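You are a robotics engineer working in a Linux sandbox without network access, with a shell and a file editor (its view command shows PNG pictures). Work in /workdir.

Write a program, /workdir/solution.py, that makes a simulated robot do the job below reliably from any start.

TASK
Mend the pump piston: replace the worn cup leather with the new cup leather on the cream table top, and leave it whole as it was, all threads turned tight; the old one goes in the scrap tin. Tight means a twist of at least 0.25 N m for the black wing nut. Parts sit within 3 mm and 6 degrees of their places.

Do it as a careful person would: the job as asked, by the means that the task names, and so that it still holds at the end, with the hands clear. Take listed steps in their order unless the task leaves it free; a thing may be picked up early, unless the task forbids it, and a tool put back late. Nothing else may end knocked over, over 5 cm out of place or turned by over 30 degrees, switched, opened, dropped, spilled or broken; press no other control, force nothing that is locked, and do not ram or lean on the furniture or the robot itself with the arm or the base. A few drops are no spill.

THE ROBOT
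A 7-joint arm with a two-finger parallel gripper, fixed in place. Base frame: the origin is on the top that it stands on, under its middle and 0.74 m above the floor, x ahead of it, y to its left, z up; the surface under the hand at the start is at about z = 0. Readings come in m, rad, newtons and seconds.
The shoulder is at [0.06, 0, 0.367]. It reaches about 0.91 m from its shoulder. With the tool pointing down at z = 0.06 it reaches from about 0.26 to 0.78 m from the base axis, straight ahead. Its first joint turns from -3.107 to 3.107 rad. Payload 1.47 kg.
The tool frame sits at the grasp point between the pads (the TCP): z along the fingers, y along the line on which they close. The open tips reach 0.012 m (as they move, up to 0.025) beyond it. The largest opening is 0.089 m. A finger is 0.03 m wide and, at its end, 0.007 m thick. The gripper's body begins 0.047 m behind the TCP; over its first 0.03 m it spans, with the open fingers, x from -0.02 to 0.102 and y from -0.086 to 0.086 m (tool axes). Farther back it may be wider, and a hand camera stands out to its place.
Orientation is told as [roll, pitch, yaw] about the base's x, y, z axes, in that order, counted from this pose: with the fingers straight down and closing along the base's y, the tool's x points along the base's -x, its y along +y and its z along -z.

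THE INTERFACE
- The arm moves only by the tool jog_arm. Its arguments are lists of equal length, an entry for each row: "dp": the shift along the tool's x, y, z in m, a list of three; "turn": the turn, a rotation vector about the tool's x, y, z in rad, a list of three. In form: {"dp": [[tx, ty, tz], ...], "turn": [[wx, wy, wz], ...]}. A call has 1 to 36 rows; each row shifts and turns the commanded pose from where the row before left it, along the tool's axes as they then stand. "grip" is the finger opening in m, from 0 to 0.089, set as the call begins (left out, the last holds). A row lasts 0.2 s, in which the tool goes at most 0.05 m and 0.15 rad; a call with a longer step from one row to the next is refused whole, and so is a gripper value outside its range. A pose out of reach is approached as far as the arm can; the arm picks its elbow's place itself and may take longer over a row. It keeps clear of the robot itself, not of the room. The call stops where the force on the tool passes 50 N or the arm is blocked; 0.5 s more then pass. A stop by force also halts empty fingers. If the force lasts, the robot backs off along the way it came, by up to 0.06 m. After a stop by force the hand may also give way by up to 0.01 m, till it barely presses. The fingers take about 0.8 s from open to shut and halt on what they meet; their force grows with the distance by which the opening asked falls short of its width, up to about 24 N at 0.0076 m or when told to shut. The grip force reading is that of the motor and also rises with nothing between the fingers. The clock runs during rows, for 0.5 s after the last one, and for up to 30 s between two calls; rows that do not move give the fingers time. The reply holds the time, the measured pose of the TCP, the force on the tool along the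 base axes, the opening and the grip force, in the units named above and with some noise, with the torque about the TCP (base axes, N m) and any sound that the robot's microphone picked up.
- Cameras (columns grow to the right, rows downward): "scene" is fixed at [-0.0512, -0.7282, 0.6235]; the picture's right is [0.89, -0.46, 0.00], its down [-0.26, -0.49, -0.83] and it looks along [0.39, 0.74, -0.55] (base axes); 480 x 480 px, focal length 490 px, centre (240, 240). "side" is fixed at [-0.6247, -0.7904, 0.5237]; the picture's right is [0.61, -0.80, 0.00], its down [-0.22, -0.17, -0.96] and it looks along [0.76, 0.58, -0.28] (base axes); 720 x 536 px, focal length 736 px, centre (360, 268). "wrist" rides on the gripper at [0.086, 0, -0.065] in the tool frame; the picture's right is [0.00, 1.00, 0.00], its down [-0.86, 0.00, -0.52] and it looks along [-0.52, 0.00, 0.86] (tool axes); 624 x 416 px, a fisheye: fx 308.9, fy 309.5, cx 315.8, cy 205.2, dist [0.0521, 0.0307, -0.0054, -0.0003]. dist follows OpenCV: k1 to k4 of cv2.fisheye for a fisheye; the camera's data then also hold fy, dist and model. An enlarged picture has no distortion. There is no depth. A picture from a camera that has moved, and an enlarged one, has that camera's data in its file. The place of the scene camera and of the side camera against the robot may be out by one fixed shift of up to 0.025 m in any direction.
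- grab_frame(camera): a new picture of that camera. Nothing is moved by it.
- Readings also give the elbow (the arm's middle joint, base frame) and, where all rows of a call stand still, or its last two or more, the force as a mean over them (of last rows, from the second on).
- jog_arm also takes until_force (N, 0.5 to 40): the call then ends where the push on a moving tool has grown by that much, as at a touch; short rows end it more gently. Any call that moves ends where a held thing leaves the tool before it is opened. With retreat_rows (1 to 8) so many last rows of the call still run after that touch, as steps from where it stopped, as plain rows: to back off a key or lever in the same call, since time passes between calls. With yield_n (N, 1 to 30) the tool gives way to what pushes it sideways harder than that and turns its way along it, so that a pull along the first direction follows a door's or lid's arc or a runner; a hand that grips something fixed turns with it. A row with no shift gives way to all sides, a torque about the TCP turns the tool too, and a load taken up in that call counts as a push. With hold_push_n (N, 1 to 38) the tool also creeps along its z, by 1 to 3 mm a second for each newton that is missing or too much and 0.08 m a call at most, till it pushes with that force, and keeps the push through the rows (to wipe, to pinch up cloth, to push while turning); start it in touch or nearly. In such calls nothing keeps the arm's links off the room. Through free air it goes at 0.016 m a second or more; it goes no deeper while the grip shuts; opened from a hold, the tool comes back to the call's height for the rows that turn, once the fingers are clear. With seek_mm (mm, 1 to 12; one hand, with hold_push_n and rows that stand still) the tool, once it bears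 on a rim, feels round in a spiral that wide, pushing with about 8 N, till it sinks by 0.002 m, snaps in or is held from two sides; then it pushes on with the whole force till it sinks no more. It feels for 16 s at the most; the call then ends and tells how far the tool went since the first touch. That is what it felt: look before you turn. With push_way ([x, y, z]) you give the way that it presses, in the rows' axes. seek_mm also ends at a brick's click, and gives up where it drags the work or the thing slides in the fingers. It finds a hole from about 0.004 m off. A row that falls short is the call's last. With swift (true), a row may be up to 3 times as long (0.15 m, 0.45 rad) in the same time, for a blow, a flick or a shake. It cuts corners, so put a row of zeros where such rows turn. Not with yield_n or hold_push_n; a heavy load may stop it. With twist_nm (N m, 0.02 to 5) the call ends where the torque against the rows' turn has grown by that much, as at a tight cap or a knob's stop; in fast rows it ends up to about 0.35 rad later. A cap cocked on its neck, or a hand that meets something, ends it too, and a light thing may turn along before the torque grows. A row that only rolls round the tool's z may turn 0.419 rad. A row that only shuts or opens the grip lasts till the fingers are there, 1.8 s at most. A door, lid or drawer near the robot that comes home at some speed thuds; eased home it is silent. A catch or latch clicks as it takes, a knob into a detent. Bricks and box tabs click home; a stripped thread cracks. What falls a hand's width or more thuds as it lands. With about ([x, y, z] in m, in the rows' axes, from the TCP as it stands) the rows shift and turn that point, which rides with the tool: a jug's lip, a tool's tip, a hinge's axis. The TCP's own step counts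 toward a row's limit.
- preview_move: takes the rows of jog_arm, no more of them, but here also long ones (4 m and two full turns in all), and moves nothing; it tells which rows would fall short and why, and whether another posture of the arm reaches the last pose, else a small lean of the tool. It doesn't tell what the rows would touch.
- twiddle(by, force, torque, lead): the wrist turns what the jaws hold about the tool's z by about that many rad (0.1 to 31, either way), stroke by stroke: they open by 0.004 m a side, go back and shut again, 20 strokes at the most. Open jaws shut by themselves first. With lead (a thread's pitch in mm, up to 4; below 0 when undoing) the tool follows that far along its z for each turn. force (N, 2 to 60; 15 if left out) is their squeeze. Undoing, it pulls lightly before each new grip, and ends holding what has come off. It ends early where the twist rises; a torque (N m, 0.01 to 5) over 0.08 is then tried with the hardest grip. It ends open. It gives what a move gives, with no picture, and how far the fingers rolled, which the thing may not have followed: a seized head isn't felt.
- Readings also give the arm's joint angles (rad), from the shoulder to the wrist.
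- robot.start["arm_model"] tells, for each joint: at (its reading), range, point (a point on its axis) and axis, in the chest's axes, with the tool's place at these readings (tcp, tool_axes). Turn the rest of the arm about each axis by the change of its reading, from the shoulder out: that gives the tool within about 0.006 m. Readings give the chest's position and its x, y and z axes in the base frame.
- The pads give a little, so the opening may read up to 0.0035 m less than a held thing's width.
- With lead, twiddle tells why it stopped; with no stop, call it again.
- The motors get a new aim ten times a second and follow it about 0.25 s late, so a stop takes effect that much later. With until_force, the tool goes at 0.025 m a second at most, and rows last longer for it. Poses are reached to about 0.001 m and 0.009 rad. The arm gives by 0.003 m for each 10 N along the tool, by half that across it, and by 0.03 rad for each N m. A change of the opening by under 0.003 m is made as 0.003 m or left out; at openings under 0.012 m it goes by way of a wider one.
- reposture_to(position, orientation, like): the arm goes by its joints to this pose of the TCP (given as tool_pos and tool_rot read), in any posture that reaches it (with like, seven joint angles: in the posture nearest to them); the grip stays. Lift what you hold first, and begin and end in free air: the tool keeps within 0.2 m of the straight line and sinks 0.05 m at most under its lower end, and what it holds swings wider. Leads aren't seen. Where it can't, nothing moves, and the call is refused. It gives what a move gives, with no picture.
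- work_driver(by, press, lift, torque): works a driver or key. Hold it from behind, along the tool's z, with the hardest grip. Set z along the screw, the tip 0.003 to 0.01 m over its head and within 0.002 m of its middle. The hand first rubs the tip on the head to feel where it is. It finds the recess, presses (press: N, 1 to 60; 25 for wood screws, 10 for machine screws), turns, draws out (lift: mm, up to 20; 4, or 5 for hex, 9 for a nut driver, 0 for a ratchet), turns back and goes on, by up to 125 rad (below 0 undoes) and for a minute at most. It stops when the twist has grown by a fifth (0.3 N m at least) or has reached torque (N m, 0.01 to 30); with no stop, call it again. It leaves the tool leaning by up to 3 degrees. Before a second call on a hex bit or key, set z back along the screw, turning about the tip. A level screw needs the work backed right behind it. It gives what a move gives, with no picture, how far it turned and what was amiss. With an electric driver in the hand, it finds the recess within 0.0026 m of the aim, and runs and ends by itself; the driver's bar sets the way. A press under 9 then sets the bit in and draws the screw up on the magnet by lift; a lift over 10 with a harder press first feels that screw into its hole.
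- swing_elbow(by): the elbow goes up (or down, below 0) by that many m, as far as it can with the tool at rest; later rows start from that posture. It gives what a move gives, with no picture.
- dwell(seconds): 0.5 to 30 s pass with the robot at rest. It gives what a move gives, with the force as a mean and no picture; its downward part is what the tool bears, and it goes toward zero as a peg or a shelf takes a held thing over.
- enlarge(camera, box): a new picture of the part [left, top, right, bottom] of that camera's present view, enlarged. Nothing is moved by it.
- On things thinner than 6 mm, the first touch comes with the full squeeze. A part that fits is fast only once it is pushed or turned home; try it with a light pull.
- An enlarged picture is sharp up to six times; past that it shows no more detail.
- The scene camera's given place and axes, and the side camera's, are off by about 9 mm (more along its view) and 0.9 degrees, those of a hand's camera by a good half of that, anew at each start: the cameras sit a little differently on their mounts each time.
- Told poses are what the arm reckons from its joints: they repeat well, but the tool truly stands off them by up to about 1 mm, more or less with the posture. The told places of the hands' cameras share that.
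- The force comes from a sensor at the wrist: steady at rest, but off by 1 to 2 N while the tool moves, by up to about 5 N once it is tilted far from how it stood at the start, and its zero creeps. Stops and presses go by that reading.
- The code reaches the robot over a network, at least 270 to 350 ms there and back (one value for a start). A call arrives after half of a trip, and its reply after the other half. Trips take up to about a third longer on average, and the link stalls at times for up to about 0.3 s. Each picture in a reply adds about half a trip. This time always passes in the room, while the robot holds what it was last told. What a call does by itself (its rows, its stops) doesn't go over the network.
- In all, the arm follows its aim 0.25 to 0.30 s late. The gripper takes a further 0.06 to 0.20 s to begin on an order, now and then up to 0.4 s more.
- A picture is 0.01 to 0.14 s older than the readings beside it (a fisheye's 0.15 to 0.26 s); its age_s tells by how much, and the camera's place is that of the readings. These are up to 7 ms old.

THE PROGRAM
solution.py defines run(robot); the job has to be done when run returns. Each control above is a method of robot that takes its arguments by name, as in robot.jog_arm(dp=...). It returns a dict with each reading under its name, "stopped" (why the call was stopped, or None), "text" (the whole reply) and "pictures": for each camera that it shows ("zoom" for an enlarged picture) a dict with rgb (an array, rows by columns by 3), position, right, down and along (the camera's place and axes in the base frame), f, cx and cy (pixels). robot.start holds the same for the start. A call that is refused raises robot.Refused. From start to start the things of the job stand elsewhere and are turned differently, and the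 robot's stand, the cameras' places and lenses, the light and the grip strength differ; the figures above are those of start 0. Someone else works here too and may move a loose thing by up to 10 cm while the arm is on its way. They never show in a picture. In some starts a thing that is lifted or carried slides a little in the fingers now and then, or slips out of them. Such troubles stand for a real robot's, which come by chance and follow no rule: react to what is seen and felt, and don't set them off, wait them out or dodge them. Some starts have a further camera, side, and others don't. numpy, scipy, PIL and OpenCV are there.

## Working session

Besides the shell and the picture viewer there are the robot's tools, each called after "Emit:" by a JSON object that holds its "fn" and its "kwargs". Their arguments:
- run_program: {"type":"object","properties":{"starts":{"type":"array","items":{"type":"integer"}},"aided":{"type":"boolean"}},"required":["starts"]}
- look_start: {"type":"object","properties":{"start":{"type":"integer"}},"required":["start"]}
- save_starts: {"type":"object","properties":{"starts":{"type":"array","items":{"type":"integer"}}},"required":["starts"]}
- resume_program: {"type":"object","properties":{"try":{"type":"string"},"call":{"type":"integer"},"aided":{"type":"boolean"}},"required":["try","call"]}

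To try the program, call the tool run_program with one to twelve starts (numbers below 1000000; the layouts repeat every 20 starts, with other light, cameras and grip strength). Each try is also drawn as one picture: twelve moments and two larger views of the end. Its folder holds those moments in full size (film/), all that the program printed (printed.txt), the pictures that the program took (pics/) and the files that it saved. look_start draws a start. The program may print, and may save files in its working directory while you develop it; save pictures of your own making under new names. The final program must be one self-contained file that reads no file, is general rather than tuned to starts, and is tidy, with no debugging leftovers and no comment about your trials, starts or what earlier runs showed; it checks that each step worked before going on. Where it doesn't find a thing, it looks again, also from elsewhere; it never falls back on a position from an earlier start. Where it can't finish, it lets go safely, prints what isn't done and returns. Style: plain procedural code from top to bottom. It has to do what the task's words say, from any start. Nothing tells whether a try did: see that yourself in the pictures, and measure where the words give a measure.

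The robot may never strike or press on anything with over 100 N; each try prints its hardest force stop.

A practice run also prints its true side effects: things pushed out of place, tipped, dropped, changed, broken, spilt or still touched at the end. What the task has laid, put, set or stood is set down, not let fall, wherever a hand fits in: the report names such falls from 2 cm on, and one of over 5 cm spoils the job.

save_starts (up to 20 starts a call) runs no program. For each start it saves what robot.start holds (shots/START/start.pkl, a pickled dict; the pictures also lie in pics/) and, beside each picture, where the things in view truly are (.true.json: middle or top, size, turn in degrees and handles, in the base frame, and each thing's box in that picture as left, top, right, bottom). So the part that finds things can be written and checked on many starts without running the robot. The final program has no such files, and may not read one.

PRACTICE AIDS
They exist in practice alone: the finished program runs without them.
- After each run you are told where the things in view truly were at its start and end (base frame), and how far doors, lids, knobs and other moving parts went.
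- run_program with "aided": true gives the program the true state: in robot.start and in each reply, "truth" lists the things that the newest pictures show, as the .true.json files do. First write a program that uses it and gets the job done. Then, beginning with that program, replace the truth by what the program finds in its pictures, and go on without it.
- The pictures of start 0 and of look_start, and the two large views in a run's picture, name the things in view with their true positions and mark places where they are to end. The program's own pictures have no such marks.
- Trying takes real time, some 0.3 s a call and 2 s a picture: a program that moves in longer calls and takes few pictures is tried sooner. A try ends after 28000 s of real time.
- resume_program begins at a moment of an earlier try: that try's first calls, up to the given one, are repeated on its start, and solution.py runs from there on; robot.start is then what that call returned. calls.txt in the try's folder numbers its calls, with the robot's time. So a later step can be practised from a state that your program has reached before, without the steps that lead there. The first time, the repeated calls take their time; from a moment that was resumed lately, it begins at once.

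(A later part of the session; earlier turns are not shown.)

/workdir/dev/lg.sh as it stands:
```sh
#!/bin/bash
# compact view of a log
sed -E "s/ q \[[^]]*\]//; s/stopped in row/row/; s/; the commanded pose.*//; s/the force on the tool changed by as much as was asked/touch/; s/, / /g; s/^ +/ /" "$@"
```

Emit:
{"fn": "run_program", "kwargs": {"starts": [101,102,103,104,105,106,107,108,109,110,111,112], "aided": true}}

```text
start 101: the program ran to its end; ended at 833 s after 383 calls; force stops 0; side effects: none; picture: runs/013_start101/film.png
truly, at the start (base frame, m): valve cage middle [0.29, -0.2, 0.028], turned -90.0 degrees; cup leather middle [0.156, -0.181, 0.008], turned -114.0 degrees; brass spacer middle [0.29, -0.2, 0.057], turned -90.0 degrees; cup leather middle [0.29, -0.2, 0.077], turned -90.0 degrees; iron keeper middle [0.29, -0.2, 0.086], turned -90.0 degrees; black wing nut middle [0.29, -0.2, 0.108], turned -90.0 degrees; worn cup leather middle [0.29, -0.2, 0.048], turned -90.0 degrees; scrap tin top [0.312, 0.019, 0.004], turned -96.0 degrees; pump piston leaflet middle [0.542, -0.155, 0.133], turned -87.0 degrees; pump barrel middle [0.59, -0.6, 0.13], turned -90.0 degrees; tallow pot middle [0.29, -0.63, 0.031], turned -90.0 degrees
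truly, at the end (base frame, m): valve cage middle [0.29, -0.2, 0.028], turned -90.0 degrees; cup leather middle [0.29, -0.199, 0.047], turned -131.0 degrees; brass spacer middle [0.29, -0.2, 0.057], turned -86.0 degrees; cup leather middle [0.291, -0.199, 0.077], turned -91.0 degrees; iron keeper middle [0.291, -0.201, 0.086], turned -87.0 degrees; black wing nut middle [0.29, -0.2, 0.108], turned 18.0 degrees; worn cup leather middle [0.311, 0.02, 0.012], turned 31.0 degrees; scrap tin top [0.312, 0.019, 0.004], turned -96.0 degrees; pump piston leaflet middle [0.542, -0.155, 0.133], turned -87.0 degrees; scrap tin middle [0.312, 0.019, 0.018], turned -96.0 degrees
The piston is mended.
t 832.8

start 102: the program ran to its end; ended at 518 s after 223 calls; force stops 0; side effects: none; picture: runs/013_start102/film.png
truly, at the start (base frame, m): valve cage middle [0.134, -0.276, 0.028], turned -135.0 degrees; cup leather middle [0.229, -0.119, 0.008], turned 87.0 degrees; brass spacer middle [0.134, -0.276, 0.057], turned -135.0 degrees; cup leather middle [0.134, -0.276, 0.077], turned -135.0 degrees; iron keeper middle [0.134, -0.276, 0.086], turned -135.0 degrees; black wing nut middle [0.134, -0.276, 0.108], turned -135.0 degrees; worn cup leather middle [0.134, -0.276, 0.048], turned -135.0 degrees; scrap tin top [0.328, 0.055, 0.004], turned -131.0 degrees; pump piston leaflet middle [0.309, -0.44, 0.133], turned -134.0 degrees
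truly, at the end (base frame, m): valve cage middle [0.134, -0.276, 0.028], turned -135.0 degrees; cup leather middle [0.229, -0.119, 0.008], turned 87.0 degrees; brass spacer middle [0.492, -0.184, 0.013], turned 8.0 degrees; cup leather middle [-0.008, -0.527, 0.008], turned -74.0 degrees; iron keeper middle [0.357, -0.144, 0.012], turned 5.0 degrees; black wing nut middle [0.029, -0.387, 0.01], turned -117.0 degrees; worn cup leather middle [0.252, -0.242, 0.008], turned 7.0 degrees; scrap tin top [0.328, 0.055, 0.004], turned -131.0 degrees; pump piston leaflet middle [0.309, -0.44, 0.133], turned -134.0 degrees; scrap tin middle [0.328, 0.055, 0.018], turned -131.0 degrees
Stopped: the worn leather could not be set down in the tin. Not done: worn leather put in the scrap tin; new leather fitted; brass spacer fitted; upper leather fitted; iron keeper fitted; wing nut screwed on tight
t 517.5

start 103: the program ran to its end; ended at 687 s after 341 calls; force stops 0; side effects: none; picture: runs/013_start103/film.png
truly, at the start (base frame, m): valve cage middle [0.39, -0.1, 0.028], turned -90.0 degrees; cup leather middle [0.288, -0.109, 0.008], turned -36.0 degrees; brass spacer middle [0.39, -0.1, 0.057], turned -90.0 degrees; cup leather middle [0.39, -0.1, 0.077], turned -90.0 degrees; iron keeper middle [0.39, -0.1, 0.086], turned -90.0 degrees; black wing nut middle [0.39, -0.1, 0.108], turned -90.0 degrees; worn cup leather middle [0.39, -0.1, 0.048], turned -90.0 degrees; scrap tin top [0.335, 0.213, 0.004], turned -63.0 degrees; pump piston leaflet middle [0.602, -0.066, 0.133], turned -106.0 degrees
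truly, at the end (base frame, m): valve cage middle [0.39, -0.1, 0.028], turned -90.0 degrees; cup leather middle [0.39, -0.101, 0.047], turned -153.0 degrees; brass spacer middle [0.391, -0.1, 0.057], turned -83.0 degrees; cup leather middle [0.39, -0.1, 0.077], turned -95.0 degrees; iron keeper middle [0.391, -0.1, 0.086], turned -92.0 degrees; black wing nut middle [0.39, -0.1, 0.108], turned 44.0 degrees; worn cup leather middle [0.334, 0.213, 0.012], turned 66.0 degrees; scrap tin top [0.335, 0.213, 0.004], turned -63.0 degrees; pump piston leaflet middle [0.602, -0.066, 0.133], turned -106.0 degrees; scrap tin middle [0.335, 0.213, 0.018], turned -63.0 degrees
The piston is mended.
t 686.5

start 104: the program ran to its end; ended at 700 s after 347 calls; force stops 0; side effects: none; picture: runs/013_start104/film.png
truly, at the start (base frame, m): valve cage middle [0.34, -0.1, 0.028], turned -90.0 degrees; cup leather middle [0.251, -0.095, 0.008], turned 167.0 degrees; brass spacer middle [0.34, -0.1, 0.057], turned -90.0 degrees; cup leather middle [0.34, -0.1, 0.077], turned -90.0 degrees; iron keeper middle [0.34, -0.1, 0.086], turned -90.0 degrees; black wing nut middle [0.34, -0.1, 0.108], turned -90.0 degrees; worn cup leather middle [0.34, -0.1, 0.048], turned -90.0 degrees; scrap tin top [0.289, 0.232, 0.004], turned -130.0 degrees; pump piston leaflet middle [0.608, -0.133, 0.133], turned -85.0 degrees; pump barrel middle [0.64, -0.5, 0.13], turned -90.0 degrees; tallow pot middle [0.34, -0.53, 0.031], turned -90.0 degrees
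truly, at the end (base frame, m): valve cage middle [0.339, -0.1, 0.028], turned -101.0 degrees; cup leather middle [0.34, -0.1, 0.047], turned -147.0 degrees; brass spacer middle [0.34, -0.1, 0.057], turned -95.0 degrees; cup leather middle [0.34, -0.1, 0.077], turned -91.0 degrees; iron keeper middle [0.341, -0.1, 0.086], turned 25.0 degrees; black wing nut middle [0.34, -0.1, 0.108], turned 46.0 degrees; worn cup leather middle [0.289, 0.232, 0.012], turned 1.0 degrees; scrap tin top [0.289, 0.232, 0.004], turned -130.0 degrees; pump piston leaflet middle [0.609, -0.133, 0.133], turned -85.0 degrees
The piston is mended.
t 699.9

start 105: the program ran to its end; ended at 647 s after 321 calls; force stops 0; side effects: none; picture: runs/013_start105/film.png
truly, at the start (base frame, m): valve cage middle [0.34, 0.35, 0.028], turned -90.0 degrees; cup leather middle [0.245, 0.155, 0.008], turned -36.0 degrees; brass spacer middle [0.34, 0.35, 0.057], turned -90.0 degrees; cup leather middle [0.34, 0.35, 0.077], turned -90.0 degrees; iron keeper middle [0.34, 0.35, 0.086], turned -90.0 degrees; black wing nut middle [0.34, 0.35, 0.108], turned -90.0 degrees; worn cup leather middle [0.34, 0.35, 0.048], turned -90.0 degrees; scrap tin top [0.332, 0.659, 0.004], turned -92.0 degrees; pump piston leaflet middle [0.552, 0.405, 0.133], turned -102.0 degrees
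truly, at the end (base frame, m): valve cage middle [0.34, 0.35, 0.028], turned -90.0 degrees; cup leather middle [0.34, 0.351, 0.047], turned -117.0 degrees; brass spacer middle [0.34, 0.351, 0.057], turned -88.0 degrees; cup leather middle [0.34, 0.35, 0.077], turned -93.0 degrees; iron keeper middle [0.34, 0.351, 0.086], turned -90.0 degrees; black wing nut middle [0.34, 0.35, 0.108], turned -72.0 degrees; worn cup leather middle [0.329, 0.66, 0.012], turned -33.0 degrees; scrap tin top [0.332, 0.658, 0.004], turned -92.0 degrees; pump piston leaflet middle [0.552, 0.405, 0.133], turned -102.0 degrees; scrap tin middle [0.332, 0.658, 0.018], turned -92.0 degrees
The piston is mended.
t 646.8

start 106: the program ran to its end; ended at 666 s after 317 calls; force stops 0; side effects: none; picture: runs/013_start106/film.png
truly, at the start (base frame, m): valve cage middle [0.39, -0.15, 0.028], turned -90.0 degrees; cup leather middle [0.425, -0.055, 0.008], turned -100.0 degrees; brass spacer middle [0.39, -0.15, 0.057], turned -90.0 degrees; cup leather middle [0.39, -0.15, 0.077], turned -90.0 degrees; iron keeper middle [0.39, -0.15, 0.086], turned -90.0 degrees; black wing nut middle [0.39, -0.15, 0.108], turned -90.0 degrees; worn cup leather middle [0.39, -0.15, 0.048], turned -90.0 degrees; scrap tin top [0.271, 0.211, 0.004], turned -73.0 degrees; scrap tin middle [0.271, 0.211, 0.018], turned -73.0 degrees; pump piston leaflet middle [0.62, -0.003, 0.133], turned -81.0 degrees
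truly, at the end (base frame, m): valve cage middle [0.39, -0.15, 0.028], turned -90.0 degrees; cup leather middle [0.39, -0.15, 0.047], turned 77.0 degrees; brass spacer middle [0.391, -0.15, 0.057], turned -107.0 degrees; cup leather middle [0.39, -0.15, 0.077], turned -90.0 degrees; iron keeper middle [0.39, -0.15, 0.086], turned -92.0 degrees; black wing nut middle [0.39, -0.15, 0.108], turned 25.0 degrees; worn cup leather middle [0.27, 0.21, 0.012], turned 63.0 degrees; scrap tin top [0.271, 0.211, 0.004], turned -73.0 degrees; pump piston leaflet middle [0.62, -0.003, 0.133], turned -81.0 degrees
The piston is mended.
t 666.0

start 107: the program ran to its end; ended at 729 s after 332 calls; force stops 0; side effects: none; picture: runs/013_start107/film.png
truly, at the start (base frame, m): valve cage middle [0.34, 0.35, 0.028], turned -90.0 degrees; cup leather middle [0.347, 0.252, 0.008], turned 12.0 degrees; brass spacer middle [0.34, 0.35, 0.057], turned -90.0 degrees; cup leather middle [0.34, 0.35, 0.077], turned -90.0 degrees; iron keeper middle [0.34, 0.35, 0.086], turned -90.0 degrees; black wing nut middle [0.34, 0.35, 0.108], turned -90.0 degrees; worn cup leather middle [0.34, 0.35, 0.048], turned -90.0 degrees; scrap tin top [0.225, 0.621, 0.004], turned -96.0 degrees; pump piston leaflet middle [0.571, 0.419, 0.133], turned -87.0 degrees
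truly, at the end (base frame, m): valve cage middle [0.34, 0.35, 0.028], turned -90.0 degrees; cup leather middle [0.34, 0.351, 0.047], turned -51.0 degrees; brass spacer middle [0.339, 0.35, 0.057], turned -99.0 degrees; cup leather middle [0.34, 0.35, 0.077], turned -93.0 degrees; iron keeper middle [0.34, 0.351, 0.086], turned -88.0 degrees; black wing nut middle [0.34, 0.35, 0.108], turned 86.0 degrees; worn cup leather middle [0.225, 0.622, 0.012], turned -36.0 degrees; scrap tin top [0.225, 0.621, 0.004], turned -96.0 degrees; pump piston leaflet middle [0.571, 0.419, 0.133], turned -87.0 degrees; scrap tin middle [0.225, 0.621, 0.018], turned -96.0 degrees
The piston is mended.
t 728.9

start 108: the program ran to its end; ended at 716 s after 330 calls; force stops 0; side effects: none; picture: runs/013_start108/film.png
truly, at the start (base frame, m): valve cage middle [0.29, -0.15, 0.028], turned -90.0 degrees; cup leather middle [0.153, -0.319, 0.008], turned -43.0 degrees; brass spacer middle [0.29, -0.15, 0.057], turned -90.0 degrees; cup leather middle [0.29, -0.15, 0.077], turned -90.0 degrees; iron keeper middle [0.29, -0.15, 0.086], turned -90.0 degrees; black wing nut middle [0.29, -0.15, 0.108], turned -90.0 degrees; worn cup leather middle [0.29, -0.15, 0.048], turned -90.0 degrees; scrap tin top [0.289, 0.106, 0.004], turned -86.0 degrees; tallow pot middle [0.29, -0.58, 0.031], turned -90.0 degrees; pump piston leaflet middle [0.518, -0.076, 0.133], turned -73.0 degrees; pump barrel middle [0.59, -0.55, 0.13], turned -90.0 degrees
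truly, at the end (base frame, m): valve cage middle [0.291, -0.15, 0.028], turned -90.0 degrees; cup leather middle [0.291, -0.15, 0.047], turned -91.0 degrees; brass spacer middle [0.291, -0.15, 0.057], turned -89.0 degrees; cup leather middle [0.289, -0.15, 0.077], turned -89.0 degrees; iron keeper middle [0.289, -0.15, 0.086], turned -89.0 degrees; black wing nut middle [0.29, -0.15, 0.108], turned 10.0 degrees; worn cup leather middle [0.289, 0.108, 0.012], turned 60.0 degrees; scrap tin top [0.289, 0.106, 0.004], turned -86.0 degrees; pump piston leaflet middle [0.518, -0.076, 0.133], turned -73.0 degrees; scrap tin middle [0.289, 0.106, 0.018], turned -86.0 degrees
The piston is mended.
t 716.0

start 109: the program ran to its end; ended at 462 s after 242 calls; force stops 0; side effects: none; picture: runs/013_start109/film.png
truly, at the start (base frame, m): valve cage middle [0.559, 0.007, 0.028], turned -135.0 degrees; cup leather middle [0.474, -0.1, 0.008], turned -78.0 degrees; brass spacer middle [0.559, 0.007, 0.057], turned -135.0 degrees; cup leather middle [0.559, 0.007, 0.077], turned -135.0 degrees; iron keeper middle [0.559, 0.007, 0.086], turned -135.0 degrees; black wing nut middle [0.559, 0.007, 0.108], turned -135.0 degrees; worn cup leather middle [0.559, 0.007, 0.048], turned -135.0 degrees; scrap tin top [0.697, 0.257, 0.004], turned -134.0 degrees; tallow pot middle [0.254, -0.297, 0.031], turned -135.0 degrees
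truly, at the end (base frame, m): valve cage middle [0.559, 0.007, 0.028], turned -135.0 degrees; cup leather middle [0.559, 0.007, 0.048], turned -153.0 degrees; brass spacer middle [0.358, -0.036, 0.023], turned 175.0 degrees; cup leather middle [0.607, -0.169, 0.008], turned -64.0 degrees; iron keeper middle [0.538, 0.175, 0.012], turned -26.0 degrees; black wing nut middle [0.438, 0.096, 0.01], turned 172.0 degrees; worn cup leather middle [0.698, 0.257, 0.012], turned -76.0 degrees; scrap tin top [0.697, 0.257, 0.004], turned -134.0 degrees; tallow pot middle [0.254, -0.297, 0.031], turned -135.0 degrees
Stopped: the brass spacer was not found. Not done: brass spacer fitted; upper leather fitted; iron keeper fitted; wing nut screwed on tight
t 461.7

start 110: the program ran to its end; ended at 3585 s after 585 calls; force stops 0; side effects: none; picture: runs/013_start110/film.png
truly, at the start (base frame, m): valve cage middle [0.4, -0.39, 0.028], turned -180.0 degrees; cup leather middle [0.3, -0.366, 0.008], turned 83.0 degrees; brass spacer middle [0.4, -0.39, 0.057], turned -180.0 degrees; cup leather middle [0.4, -0.39, 0.077], turned -180.0 degrees; iron keeper middle [0.4, -0.39, 0.086], turned -180.0 degrees; black wing nut middle [0.4, -0.39, 0.108], turned -180.0 degrees; worn cup leather middle [0.4, -0.39, 0.048], turned -180.0 degrees; scrap tin top [0.633, -0.266, 0.004], turned -155.0 degrees; pump barrel middle [0.0, -0.69, 0.13], turned 180.0 degrees; tallow pot middle [-0.03, -0.39, 0.031], turned 180.0 degrees
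truly, at the end (base frame, m): 
Stopped: the upper leather was not found. Not done: upper leather taken off; brass spacer taken off; worn leather put in the scrap tin; new leather fitted; brass spacer fitted; upper leather fitted; iron keeper fitted; wing nut screwed on tight
t 3584.9

start 111: the program ran to its end; ended at 722 s after 341 calls; force stops 0; side effects: none; picture: runs/013_start111/film.png
truly, at the start (base frame, m): valve cage middle [0.3, -0.39, 0.028], turned -180.0 degrees; cup leather middle [0.079, -0.373, 0.008], turned -171.0 degrees; brass spacer middle [0.3, -0.39, 0.057], turned -180.0 degrees; cup leather middle [0.3, -0.39, 0.077], turned -180.0 degrees; iron keeper middle [0.3, -0.39, 0.086], turned -180.0 degrees; black wing nut middle [0.3, -0.39, 0.108], turned -180.0 degrees; worn cup leather middle [0.3, -0.39, 0.048], turned -180.0 degrees; scrap tin top [0.613, -0.286, 0.004], turned 143.0 degrees
truly, at the end (base frame, m): valve cage middle [0.3, -0.39, 0.028], turned 180.0 degrees; cup leather middle [0.3, -0.39, 0.047], turned 128.0 degrees; brass spacer middle [0.3, -0.391, 0.057], turned -180.0 degrees; cup leather middle [0.3, -0.39, 0.077], turned 178.0 degrees; iron keeper middle [0.3, -0.39, 0.086], turned 154.0 degrees; black wing nut middle [0.3, -0.39, 0.108], turned -179.0 degrees; worn cup leather middle [0.614, -0.287, 0.012], turned -3.0 degrees; scrap tin top [0.613, -0.286, 0.004], turned 143.0 degrees; pump piston leaflet middle [0.441, -0.642, 0.133], turned 167.0 degrees
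The piston is mended.
t 722.2

start 112: the program ran to its end; ended at 759 s after 381 calls; force stops 0; side effects: none; picture: runs/013_start112/film.png
truly, at the start (base frame, m): valve cage middle [0.3, -0.39, 0.028], turned -180.0 degrees; cup leather middle [0.357, -0.48, 0.008], turned -62.0 degrees; brass spacer middle [0.3, -0.39, 0.057], turned -180.0 degrees; cup leather middle [0.3, -0.39, 0.077], turned -180.0 degrees; iron keeper middle [0.3, -0.39, 0.086], turned -180.0 degrees; black wing nut middle [0.3, -0.39, 0.108], turned -180.0 degrees; worn cup leather middle [0.3, -0.39, 0.048], turned -180.0 degrees; scrap tin top [0.592, -0.356, 0.004], turned 151.0 degrees; pump barrel middle [-0.1, -0.69, 0.13], turned 180.0 degrees; tallow pot middle [-0.13, -0.39, 0.031], turned 180.0 degrees; pump piston leaflet middle [0.505, -0.656, 0.133], turned -179.0 degrees
truly, at the end (base frame, m): valve cage middle [0.3, -0.39, 0.028], turned 180.0 degrees; cup leather middle [0.3, -0.39, 0.047], turned 80.0 degrees; brass spacer middle [0.3, -0.391, 0.057], turned -179.0 degrees; cup leather middle [0.3, -0.39, 0.077], turned 177.0 degrees; iron keeper middle [0.3, -0.39, 0.086], turned 172.0 degrees; black wing nut middle [0.3, -0.39, 0.108], turned -8.0 degrees; worn cup leather middle [0.592, -0.355, 0.012], turned -128.0 degrees; scrap tin top [0.592, -0.356, 0.004], turned 151.0 degrees; pump piston leaflet middle [0.505, -0.656, 0.133], turned -179.0 degrees; scrap tin middle [0.592, -0.356, 0.018], turned 151.0 degrees
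The piston is mended.
t 758.8
```

```bash
cd /workdir; grep -c "" runs/013_start1*/log.txt; grep -H "heard\|short" runs/013_start1*/log.txt | sed -E 's/ q \[[^]]*\]//; s/runs.013_start//; s/.log.txt: +/ /' | cut -c1-260 | head -30; echo == 102; awk '/>put_in_tin/{f=1} f' runs/013_start102/log.txt | dev/lg.sh | cut -c1-190 | head -48
```

```text
runs/013_start101/log.txt:670
runs/013_start102/log.txt:420
runs/013_start103/log.txt:625
runs/013_start104/log.txt:661
runs/013_start105/log.txt:588
runs/013_start106/log.txt:588
runs/013_start107/log.txt:612
runs/013_start108/log.txt:601
runs/013_start109/log.txt:453
runs/013_start110/log.txt:722
runs/013_start111/log.txt:621
runs/013_start112/log.txt:684
101 #186 383.0 4  [0.1545, -0.18, 0.1715] [0.0, 0.152, 2.059] F [-0.2, 0.2, -0.3] M 0.01 w 0.0716  out of reach, approached as far as the arm can: row 1 (row 1: joint 2, 4 at its end (1 is at the shoulder); short by 0.029 m and 0.0 rad)
101 #187 384.2 7  [0.1562, -0.1811, 0.1633] [0.004, 0.141, 2.056] F [-0.3, 0.3, -0.1] M 0.01 w 0.0716  out of reach, approached as far as the arm can: row 1 (row 1: joint 2, 4 at its end (1 is at the shoulder); short by 0.01 m and 0.0 rad)
101 #188 385.5 11  [0.1563, -0.183, 0.1543] [-0.002, 0.136, 2.056] F [-0.3, 0.0, -0.2] M 0.02 w 0.0716  out of reach, approached as far as the arm can: row 2 (row 2: joint 4 at its end (1 is at the shoulder); short by 0.01 m and 0.0 rad)
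101 #189 386.8 26 {'until_force': 4} [0.1563, -0.1839, 0.1502] [0.0, 0.134, 2.058] F [-0.3, 0.4, -0.3] M 0.0 w 0.0716  out of reach, approached as far as the arm can: row 2 (row 2: the arm would meet the robot's body; short by 0.005 m and 0.0 rad)
101 #195 421.8 4  [0.1564, -0.1836, 0.1493] [0.0, 0.134, 2.058] F [-0.5, 0.4, -0.4] M 0.01 w 0.0716  out of reach, approached as far as the arm can: row 1 (row 1: the arm would meet the robot's body; short by 0.04 m and 0.0 rad)
101 #196 422.9 7  [0.1564, -0.1836, 0.1493] [0.0, 0.134, 2.058] F [-0.3, 0.4, -0.2] M 0.01 w 0.0716  out of reach, approached as far as the arm can: row 1 (row 1: the arm would meet the robot's body; short by 0.02 m and 0.0 rad)
101 #197 424.1 13  [0.1564, -0.1835, 0.1493] [0.0, 0.134, 2.058] F [-0.3, 0.2, -0.3] M 0.01 w 0.0716  out of reach, approached as far as the arm can: row 1 (row 1: the arm would meet the robot's body; short by 0.01 m and 0.0 rad)
101 #198 425.2 4  [0.1564, -0.1836, 0.1493] [0.0, 0.134, 2.058] F [-0.3, 0.5, -0.3] M 0.01 w 0.0716  out of reach, approached as far as the arm can: row 1 (row 1: the arm would meet the robot's body; short by 0.04 m and 0.0 rad)
101 #199 426.4 7  [0.1564, -0.1836, 0.1493] [0.0, 0.134, 2.058] F [-0.3, 0.5, -0.3] M 0.01 w 0.0716  out of reach, approached as far as the arm can: row 1 (row 1: the arm would meet the robot's body; short by 0.02 m and 0.0 rad)
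101 #200 427.5 13  [0.1564, -0.1836, 0.1493] [0.0, 0.134, 2.058] F [-0.4, 0.3, -0.2] M 0.01 w 0.0716  out of reach, approached as far as the arm can: row 1 (row 1: the arm would meet the robot's body; short by 0.01 m and 0.0 rad)
101 #207 438.2 4  [0.1575, -0.1794, 0.1518] [0.005, 0.145, 1.604] F [-0.4, 0.2, -0.3] M 0.01 w 0.0719  out of reach, approached as far as the arm can: row 1 (row 1: joint 4 at its end (1 is at the shoulder); short by 0.01 m and 0.0 rad)
101 #208 439.4 6  [0.1578, -0.1795, 0.1476] [0.003, 0.145, 1.604] F [-0.4, 0.0, -0.1] M 0.02 w 0.0719  out of reach, approached as far as the arm can: row 1 (row 1: the arm would meet the robot's body; short by 0.013 m and 0.0 rad)
101 #209 440.5 10  [0.1577, -0.1795, 0.1477] [0.003, 0.145, 1.604] F [-0.2, 0.0, -0.2] M 0.01 w 0.0719  out of reach, approached as far as the arm can: row 1 (row 1: the arm would meet the robot's body; short by 0.009 m and 0.0 rad)
101 #210 441.6 25 {'until_force': 4} [0.1577, -0.1795, 0.1477] [0.003, 0.145, 1.604] F [-0.4, 0.1, -0.1] M 0.02 w 0.0719  out of reach, approached as far as the arm can: row 1 (row 1: the arm would meet the robot's body; short by 0.004 m and 0.0 rad)
101 #216 475.9 4  [0.1577, -0.1795, 0.1477] [0.003, 0.145, 1.604] F [-0.7, 0.2, -0.3] M 0.02 w 0.0719  out of reach, approached as far as the arm can: row 1 (row 1: the arm would meet the robot's body; short by 0.039 m and 0.0 rad)
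101 #217 477.0 7  [0.1577, -0.1795, 0.1477] [0.003, 0.145, 1.604] F [-0.4, 0.0, -0.2] M 0.01 w 0.0719  out of reach, approached as far as the arm can: row 1 (row 1: the arm would meet the robot's body; short by 0.02 m and 0.0 rad)
101 #218 478.1 13  [0.1577, -0.1795, 0.1477] [0.003, 0.145, 1.604] F [-0.5, 0.0, -0.1] M 0.01 w 0.0719  out of reach, approached as far as the arm can: row 1 (row 1: the arm would meet the robot's body; short by 0.01 m and 0.0 rad)
101 #219 479.2 4  [0.1577, -0.1795, 0.1477] [0.003, 0.145, 1.604] F [-0.6, 0.0, -0.3] M 0.02 w 0.0719  out of reach, approached as far as the arm can: row 1 (row 1: the arm would meet the robot's body; short by 0.039 m and 0.0 rad)
101 #220 480.4 7  [0.1577, -0.1795, 0.1477] [0.003, 0.145, 1.604] F [-0.5, -0.1, -0.2] M 0.02 w 0.0719  out of reach, approached as far as the arm can: row 1 (row 1: the arm would meet the robot's body; short by 0.02 m and 0.0 rad)
101 #221 481.6 13  [0.1577, -0.1795, 0.1477] [0.003, 0.145, 1.604] F [-0.5, -0.1, 0.0] M 0.02 w 0.0719  out of reach, approached as far as the arm can: row 1 (row 1: the arm would meet the robot's body; short by 0.01 m and 0.0 rad)
102 #178 376.6 4  [0.326, 0.0553, 0.1465] [-0.006, 0.049, 2.833] F [0.3, 0.0, 0.3] M 0.0 w 0.05  out of reach, approached as far as the arm can: row 2 (row 2: the arm would meet the robot's body; short by 0.033 m and 0.052 rad)
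102 #179 377.7 5  [0.3261, 0.0554, 0.1464] [-0.006, 0.049, 2.833] F [0.3, -0.1, 0.1] M 0.0 w 0.05  out of reach, approached as far as the arm can: row 1 (row 1: the arm would meet the robot's body; short by 0.017 m and 0.035 rad)
102 #180 378.8 8  [0.3261, 0.0554, 0.1464] [-0.006, 0.049, 2.833] F [0.3, -0.1, 0.2] M 0.0 w 0.05  out of reach, approached as far as the arm can: row 1 (row 1: the arm would meet the robot's body; short by 0.01 m and 0.017 rad)
102 #181 379.8 26 {'until_force': 4} [0.3262, 0.0554, 0.1451] [-0.004, 0.049, 2.833] F [0.1, 0.0, 0.6] M 0.0 w 0.05  out of reach, approached as far as the arm can: row 1 (row 1: the arm would meet the robot's body; short by 0.004 m and 0.0 rad)
102 #192 420.0 4  [0.328, 0.0541, 0.1582] [-0.005, 0.037, 2.838] F [0.4, 0.1, 0.5] M -0.01 w 0.05  out of reach, approached as far as the arm can: row 1 (row 1: the arm would meet the robot's body; short by 0.011 m and 0.017 rad)
102 #193 421.1 5  [0.328, 0.0538, 0.1563] [-0.005, 0.037, 2.838] F [0.2, -0.1, 0.3] M 0.0 w 0.05  out of reach, approached as far as the arm can: row 1 (row 1: the arm would meet the robot's body; short by 0.018 m and 0.035 rad)
102 #194 422.2 9  [0.328, 0.0538, 0.1564] [-0.005, 0.037, 2.838] F [0.2, -0.1, 0.4] M 0.0 w 0.05  out of reach, approached as far as the arm can: row 1 (row 1: the arm would meet the robot's body; short by 0.01 m and 0.017 rad)
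102 #195 424.4 27 {'until_force': 4} [0.328, 0.0541, 0.1414] [0.003, 0.052, 2.838] F [0.3, 0.2, 0.4] M 0.0 w 0.05  out of reach, approached as far as the arm can: row 4 (row 4: the arm would meet the robot's body; short by 0.005 m and 0.0 rad)
102 #206 463.1 4  [0.3283, 0.0535, 0.1611] [-0.002, 0.049, 2.832] F [0.4, 0.2, 0.3] M -0.01 w 0.05  out of reach, approached as far as the arm can: row 1 (row 1: the arm would meet the robot's body; short by 0.014 m and 0.035 rad)
102 #207 464.2 5  [0.3282, 0.0538, 0.1611] [-0.002, 0.049, 2.832] F [0.3, 0.3, 0.4] M -0.01 w 0.05  out of reach, approached as far as the arm can: row 1 (row 1: the arm would meet the robot's body; short by 0.02 m and 0.052 rad)
== 102
 >put_in_tin []
 >locate ['scrap tin']
 >look_at ['scrap tin' [0.316 0.044 0.0] 0.014]
 #174 372.0 23  [0.3161 0.0441 0.2201] [0.0 0.004 2.714] F [0.4 -0.2 0.3] M 0.0 w 0.05 
 FIT #175 [0.3269 0.0548 0.0] ang 0.860 score 0.87 0.1s ('scrap tin' [0.328 0.055 0.004] -131.0 None)
 <look_at True 
 <locate None 
 >set_down [[0.3269 0.0548 0.004] -0.3112 0.0]
 #176 374.1 3  [0.3266 0.055 0.1791] [0.002 -0.002 2.831] F [0.4 0.0 0.2] M 0.01 w 0.05 
 >check_grip []
 FIT #177 [0.326 0.055 0.1561] ang -0.159 score 0.71 0.1s ('worn cup leather' [0.325 0.056 0.155] 14.0 10)
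 <check_grip True foot [-0.0017 0.0001 0.0304] lean 0.166
 #178 376.6 4  [0.326 0.0553 0.1465] [-0.006 0.049 2.833] F [0.3 0.0 0.3] M 0.0 w 0.05  out of reach approached as far as the arm can: row 2 (row 2: the arm would meet the robot's body; shor
 #179 377.7 5  [0.3261 0.0554 0.1464] [-0.006 0.049 2.833] F [0.3 -0.1 0.1] M 0.0 w 0.05  out of reach approached as far as the arm can: row 1 (row 1: the arm would meet the robot's body; sh
 #180 378.8 8  [0.3261 0.0554 0.1464] [-0.006 0.049 2.833] F [0.3 -0.1 0.2] M 0.0 w 0.05  out of reach approached as far as the arm can: row 1 (row 1: the arm would meet the robot's body; sh
 #181 379.8 26 {'until_force': 4} [0.3262 0.0554 0.1451] [-0.004 0.049 2.833] F [0.1 0.0 0.6] M 0.0 w 0.05  out of reach approached as far as the arm can: row 1 (row 1: the arm would meet th
 #182 388.1 36 {'until_force': 4} [0.3263 0.0555 0.1452] [-0.006 0.049 2.833] F [0.2 0.0 0.4] M 0.0 w 0.05 
 #183 391.6 13 {'until_force': 4} [0.3263 0.0555 0.1452] [-0.006 0.049 2.833] F [0.3 0.1 0.5] M 0.0 w 0.05 
 #184 399.7 36 {'until_force': 4} [0.3261 0.0556 0.1428] [0.003 0.058 2.833] F [0.3 0.1 0.3] M 0.0 w 0.05 
 #185 407.8 36 {'until_force': 4} [0.3262 0.0556 0.1418] [0.003 0.058 2.833] F [0.1 0.2 0.2] M 0.0 w 0.05 
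 #186 413.7 25 {'until_force': 4} [0.3262 0.0556 0.1418] [0.003 0.058 2.833] F [-0.1 0.1 0.1] M 0.0 w 0.05 
 #187 415.0 2  [0.3259 0.0554 0.1808] [0.005 0.058 2.833] F [0.1 0.0 0.1] M 0.0 w 0.05 
 <set_down False 
 >locate ['scrap tin']
 >look_at ['scrap tin' [0.3269 0.0548 0.0] 0.014]
 #188 416.3 2  [0.3269 0.0548 0.2196] [-0.005 0.056 2.824] F [0.3 0.3 0.2] M -0.01 w 0.05 
 FIT #189 [0.3274 0.0539 0.0] ang 0.864 score 0.82 0.1s ('scrap tin' [0.328 0.055 0.004] -131.0 None)
 <look_at True 
 <locate None 
 >set_down [[0.3274 0.0539 0.004] -0.307 0.0]
 #190 418.3 2  [0.3291 0.0535 0.1796] [0.005 -0.002 2.838] F [0.3 0.0 0.2] M 0.0 w 0.05 
 >check_grip []
 FIT #191 [0.3285 0.0534 0.1563] ang 0.002 score 0.70 0.1s ('worn cup leather' [0.328 0.054 0.155] 15.0 10)
 <check_grip True foot [-0.0018 0.0001 0.0307] lean 0.164
 #192 420.0 4  [0.328 0.0541 0.1582] [-0.005 0.037 2.838] F [0.4 0.1 0.5] M -0.01 w 0.05  out of reach approached as far as the arm can: row 1 (row 1: the arm would meet the robot's body; sh
 #193 421.1 5  [0.328 0.0538 0.1563] [-0.005 0.037 2.838] F [0.2 -0.1 0.3] M 0.0 w 0.05  out of reach approached as far as the arm can: row 1 (row 1: the arm would meet the robot's body; sho
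 #194 422.2 9  [0.328 0.0538 0.1564] [-0.005 0.037 2.838] F [0.2 -0.1 0.4] M 0.0 w 0.05  out of reach approached as far as the arm can: row 1 (row 1: the arm would meet the robot's body; sho
 #195 424.4 27 {'until_force': 4} [0.328 0.0541 0.1414] [0.003 0.052 2.838] F [0.3 0.2 0.4] M 0.0 w 0.05  out of reach approached as far as the arm can: row 4 (row 4: the arm would meet the 
 #196 432.5 36 {'until_force': 4} [0.328 0.0544 0.1405] [0.003 0.051 2.838] F [0.1 0.3 0.4] M 0.0 w 0.05 
 #197 435.5 11 {'until_force': 4} [0.328 0.0544 0.1405] [0.003 0.051 2.838] F [0.1 0.5 0.5] M 0.0 w 0.05 
 #198 443.6 36 {'until_force': 4} [0.328 0.0544 0.1405] [0.003 0.051 2.838] F [0.1 0.2 0.3] M 0.0 w 0.05 
 #199 451.7 36 {'until_force': 4} [0.328 0.0544 0.1405] [0.003 0.051 2.838] F [0.3 0.3 0.4] M 0.0 w 0.05 
 #200 456.8 21 {'until_force': 4} [0.328 0.0544 0.1405] [0.003 0.051 2.838] F [0.2 0.3 0.4] M 0.0 w 0.05 
 #201 458.1 2  [0.327 0.0539 0.1804] [0.002 0.054 2.838] F [0.3 0.2 -0.1] M 0.0 w 0.05 
 <set_down False 
 >locate ['scrap tin']
 >look_at ['scrap tin' [0.3274 0.0539 0.0] 0.014]
 #202 459.4 2  [0.3279 0.0541 0.2197] [0.002 0.054 2.838] F [0.3 0.3 0.0] M -0.01 w 0.05 
```

```bash
cd /workdir; echo 102; grep "^ *#" runs/013_start102/log.txt | sed -E 's/^ *(#[0-9]+) .*\[([-0-9.]+, [-0-9.]+, [-0-9.]+)\] \[[-0-9.]+, ([-0-9.]+), ([-0-9.]+)\] F.* q (\[[^]]*\]).*/\1 \2 \5/' | awk 'NR<16 || (NR>85 && NR%5==0)' | head -45; echo 101;  grep "^ *#" runs/013_start101/log.txt | sed -E 's/^ *(#[0-9]+) .*\[([-0-9.]+, [-0-9.]+, [-0-9.]+)\] \[[-0-9.]+, ([-0-9.]+), ([-0-9.]+)\] F.* q (\[[^]]*\]).*/\1 \2 \5/' | awk '{n=substr($1,2)+0} (n>160&&n<188)||(n>221&&n<245)' | cut -c1-90
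```

```text
102
#1 0.3002, -0.3441, 0.4202 [-0.9, -0.2, -0.0, 2.0, -0.0, 1.4, 1.5]
#2 0.3004, -0.3443, 0.4201 [-1.0, -0.2, 0.0, 2.0, 0.0, 1.4, 1.5]
#3 0.1524, -0.4097, 0.4193 [-1.0, -0.6, -0.3, 2.5, -0.4, 0.7, 0.3]
#5 0.3761, -0.2765, 0.4217 [-0.5, -0.6, -0.2, 2.5, -0.2, 0.7, 0.1]
#7 0.4771, -0.0378, 0.4205 [-0.1, -0.6, 0.0, 2.5, 0.0, 0.7, -0.0]
#9 0.4205, 0.216, 0.4191 [0.3, -0.6, 0.2, 2.5, 0.2, 0.7, -0.1]
#11 0.2233, 0.3864, 0.4203 [0.8, -0.6, 0.3, 2.5, 0.4, 0.7, -0.3]
#13 0.3122, -0.098, 0.3552 [-0.4, -0.8, 0.1, 2.6, -0.1, 1.3, 1.5]
#14 0.1748, -0.2952, 0.3185 [-1.0, -0.5, -0.2, 2.5, -0.1, 1.1, 2.3]
#16 0.1339, -0.273, 0.1555 [-1.0, -0.3, -0.3, 2.9, -0.2, 0.5, 2.2]
#18 0.1339, -0.272, 0.1553 [-0.8, -0.3, -0.6, 2.9, -0.3, 0.5, 0.9]
#20 0.1348, -0.2769, 0.1558 [-0.6, -0.4, -0.8, 2.9, -0.5, 0.6, -0.3]
#22 0.1348, -0.2763, 0.1545 [-0.3, -0.5, -1.1, 2.8, -0.8, 0.7, -1.6]
#24 0.1245, -0.237, 0.2206 [-0.4, -1.0, -0.9, 2.9, -0.8, 1.2, 0.6]
#26 0.1345, -0.2762, 0.1802 [-0.5, -0.5, -0.9, 2.8, -0.6, 0.7, 2.0]
#103 0.0286, -0.3878, 0.0713 [0.5, -0.5, -2.3, 2.5, -0.9, 0.5, 0.7]
#109 0.1339, -0.276, 0.1804 [-0.7, -0.4, -0.7, 2.9, -0.5, 0.7, 1.9]
#115 0.1347, -0.2763, 0.18 [-0.7, -0.4, -0.7, 2.9, -0.5, 0.7, 1.9]
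#121 0.1334, -0.2766, 0.1459 [-0.6, -0.3, -0.8, 2.9, -0.4, 0.5, 1.9]
#127 0.3559, -0.1434, 0.0822 [0.3, 0.2, -0.7, 2.7, 0.6, 0.3, -0.4]
#133 0.1349, -0.2767, 0.1794 [-0.6, -0.4, -0.7, 2.9, -0.5, 0.7, 1.9]
#139 0.1346, -0.2763, 0.1803 [-0.6, -0.5, -0.8, 2.9, -0.5, 0.7, 1.9]
#145 -0.0091, -0.5258, 0.1797 [-1.0, 0.5, -0.8, 2.0, 0.5, 0.9, -0.2]
#152 0.1342, -0.2771, 0.0795 [-0.5, 0.2, -0.7, 2.9, 0.5, 0.2, 1.2]
#157 0.4926, -0.1819, 0.179 [0.4, 0.3, -0.8, 2.2, 0.4, 0.7, -0.3]
#163 0.4939, -0.1841, 0.18 [0.4, 0.3, -0.8, 2.2, 0.4, 0.7, -0.3]
#170 0.1344, -0.2757, 0.0696 [-0.4, 0.2, -0.7, 2.8, 0.9, 0.2, 1.0]
#176 0.3266, 0.055, 0.1791 [2.1, 1.4, -1.8, 2.8, 1.3, 1.5, -0.4]
#182 0.3263, 0.0555, 0.1452 [2.1, 2.0, -1.6, 2.8, 1.7, 2.0, -0.4]
#187 0.3259, 0.0554, 0.1808 [2.0, 1.9, -1.8, 2.8, 1.5, 1.9, -0.4]
#194 0.328, 0.0538, 0.1564 [2.1, 1.7, -1.7, 2.8, 1.5, 1.7, -0.4]
#199 0.328, 0.0544, 0.1405 [2.1, 2.1, -1.6, 2.8, 1.7, 2.0, -0.4]
#206 0.3283, 0.0535, 0.1611 [2.1, 1.7, -1.7, 2.8, 1.5, 1.7, -0.4]
#211 0.3274, 0.054, 0.1461 [2.1, 2.1, -1.6, 2.9, 1.7, 2.0, -0.4]
#216 0.2561, -0.2441, 0.1793 [0.8, 1.5, -1.8, 2.7, 1.3, 1.6, -1.4]
#222 0.2495, -0.2407, 0.1806 [0.9, 1.5, -1.8, 2.8, 1.5, 1.5, -1.5]
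101
#161 0.0529, -0.27, 0.1799 [-0.8, -0.6, -1.0, 2.9, -0.7, 0.8, 0.5]
#163 0.2908, -0.1994, 0.1784 [-0.3, -0.3, -0.4, 2.8, -0.2, 0.6, 1.7]
#165 0.2899, -0.2004, 0.1799 [-0.3, -0.3, -0.4, 2.8, -0.2, 0.6, 1.7]
#166 0.2899, -0.1993, 0.1046 [-0.2, 0.0, -0.5, 2.8, 0.0, 0.3, 1.5]
#167 0.2914, -0.2001, 0.0696 [-0.3, 0.2, -0.3, 2.8, 0.4, 0.2, 1.3]
#168 0.2898, -0.2, 0.0696 [-0.3, 0.2, -0.3, 2.8, 0.4, 0.2, 1.3]
#169 0.2896, -0.2003, 0.0703 [-0.3, 0.2, -0.3, 2.8, 0.4, 0.1, 1.3]
#170 0.2899, -0.2003, 0.1793 [-0.3, -0.3, -0.5, 2.8, -0.2, 0.6, 1.7]
#171 0.308, 0.0246, 0.2189 [0.5, -0.7, -0.5, 2.9, -0.4, 0.9, 0.3]
#173 0.3124, 0.0181, 0.1805 [0.5, -0.6, -0.5, 3.0, -0.4, 0.7, 0.5]
#175 0.3142, 0.019, 0.0799 [0.7, 0.1, -0.6, 2.9, 0.2, 0.2, 0.1]
#176 0.3137, 0.0197, 0.0346 [0.4, 0.3, -0.1, 2.8, 0.8, 0.1, -0.4]
#177 0.3136, 0.0197, 0.0346 [0.4, 0.3, -0.1, 2.8, 0.8, 0.1, -0.4]
#178 0.3138, 0.0189, 0.1799 [0.6, -0.5, -0.7, 2.9, -0.4, 0.8, 0.5]
#179 0.312, 0.0203, 0.1809 [0.6, -0.5, -0.6, 2.9, -0.4, 0.8, 0.5]
#181 0.3117, 0.0188, 0.2195 [0.6, -0.6, -0.6, 2.8, -0.4, 1.0, 0.5]
#183 0.1565, -0.1802, 0.1804 [-0.3, -1.7, -1.2, 3.2, -1.3, 1.6, 0.8]
#185 0.1546, -0.1789, 0.1802 [-0.3, -1.8, -1.3, 3.2, -1.4, 1.7, 0.8]
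#186 0.1545, -0.18, 0.1715 [-0.3, -2.0, -1.4, 3.2, -1.5, 1.9, 0.8]
#187 0.1562, -0.1811, 0.1633 [-0.3, -2.0, -1.5, 3.2, -1.6, 1.9, 0.8]
#222 0.158, -0.18, 0.1473 [-0.2, -1.7, -1.4, 3.2, -1.6, 1.7, 1.3]
#223 0.158, -0.18, 0.1472 [-0.2, -1.7, -1.4, 3.2, -1.6, 1.6, 1.3]
#224 0.158, -0.1798, 0.1806 [-0.2, -1.7, -1.2, 3.1, -1.3, 1.7, 1.4]
#225 0.1557, -0.1808, 0.1793 [-0.2, -1.7, -1.2, 3.1, -1.3, 1.7, 1.3]
#227 0.1563, -0.1815, 0.1803 [-0.1, -1.6, -1.2, 3.0, -1.2, 1.6, 1.8]
#228 0.1558, -0.181, 0.0647 [-0.1, -1.5, -1.9, 3.0, -1.9, 1.4, 1.8]
#229 0.1568, -0.1816, 0.0292 [0.0, -1.4, -2.0, 3.0, -2.0, 1.4, 1.8]
#230 0.1568, -0.1818, 0.0301 [0.0, -1.4, -2.0, 3.0, -2.0, 1.4, 1.8]
#231 0.1573, -0.1815, 0.1793 [-0.1, -1.6, -1.2, 3.0, -1.2, 1.6, 1.8]
#232 0.2906, -0.2002, 0.1795 [0.6, -1.3, -1.4, 2.7, -1.3, 1.4, 2.5]
#234 0.2909, -0.2, 0.1474 [0.7, -1.3, -1.5, 2.7, -1.4, 1.4, 2.5]
#235 0.291, -0.1999, 0.1205 [0.7, -1.3, -1.6, 2.7, -1.5, 1.3, 2.5]
#236 0.2908, -0.1995, 0.0695 [0.8, -1.3, -1.8, 2.7, -1.6, 1.2, 2.6]
#237 0.2908, -0.1995, 0.0695 [0.8, -1.3, -1.8, 2.7, -1.6, 1.2, 2.6]
#238 0.2908, -0.1995, 0.0694 [0.8, -1.3, -1.8, 2.7, -1.6, 1.2, 2.6]
#239 0.2905, -0.1989, 0.1799 [0.6, -1.3, -1.4, 2.7, -1.3, 1.4, 2.5]
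#240 0.2905, -0.2008, 0.1801 [0.6, -1.3, -1.4, 2.7, -1.3, 1.4, 2.5]
#242 0.052, -0.2678, 0.1798 [-0.3, -1.6, -1.3, 2.8, -1.3, 1.7, 1.0]
#244 0.0529, -0.2686, 0.1807 [-0.3, -1.6, -1.3, 2.8, -1.3, 1.7, 1.0]
```

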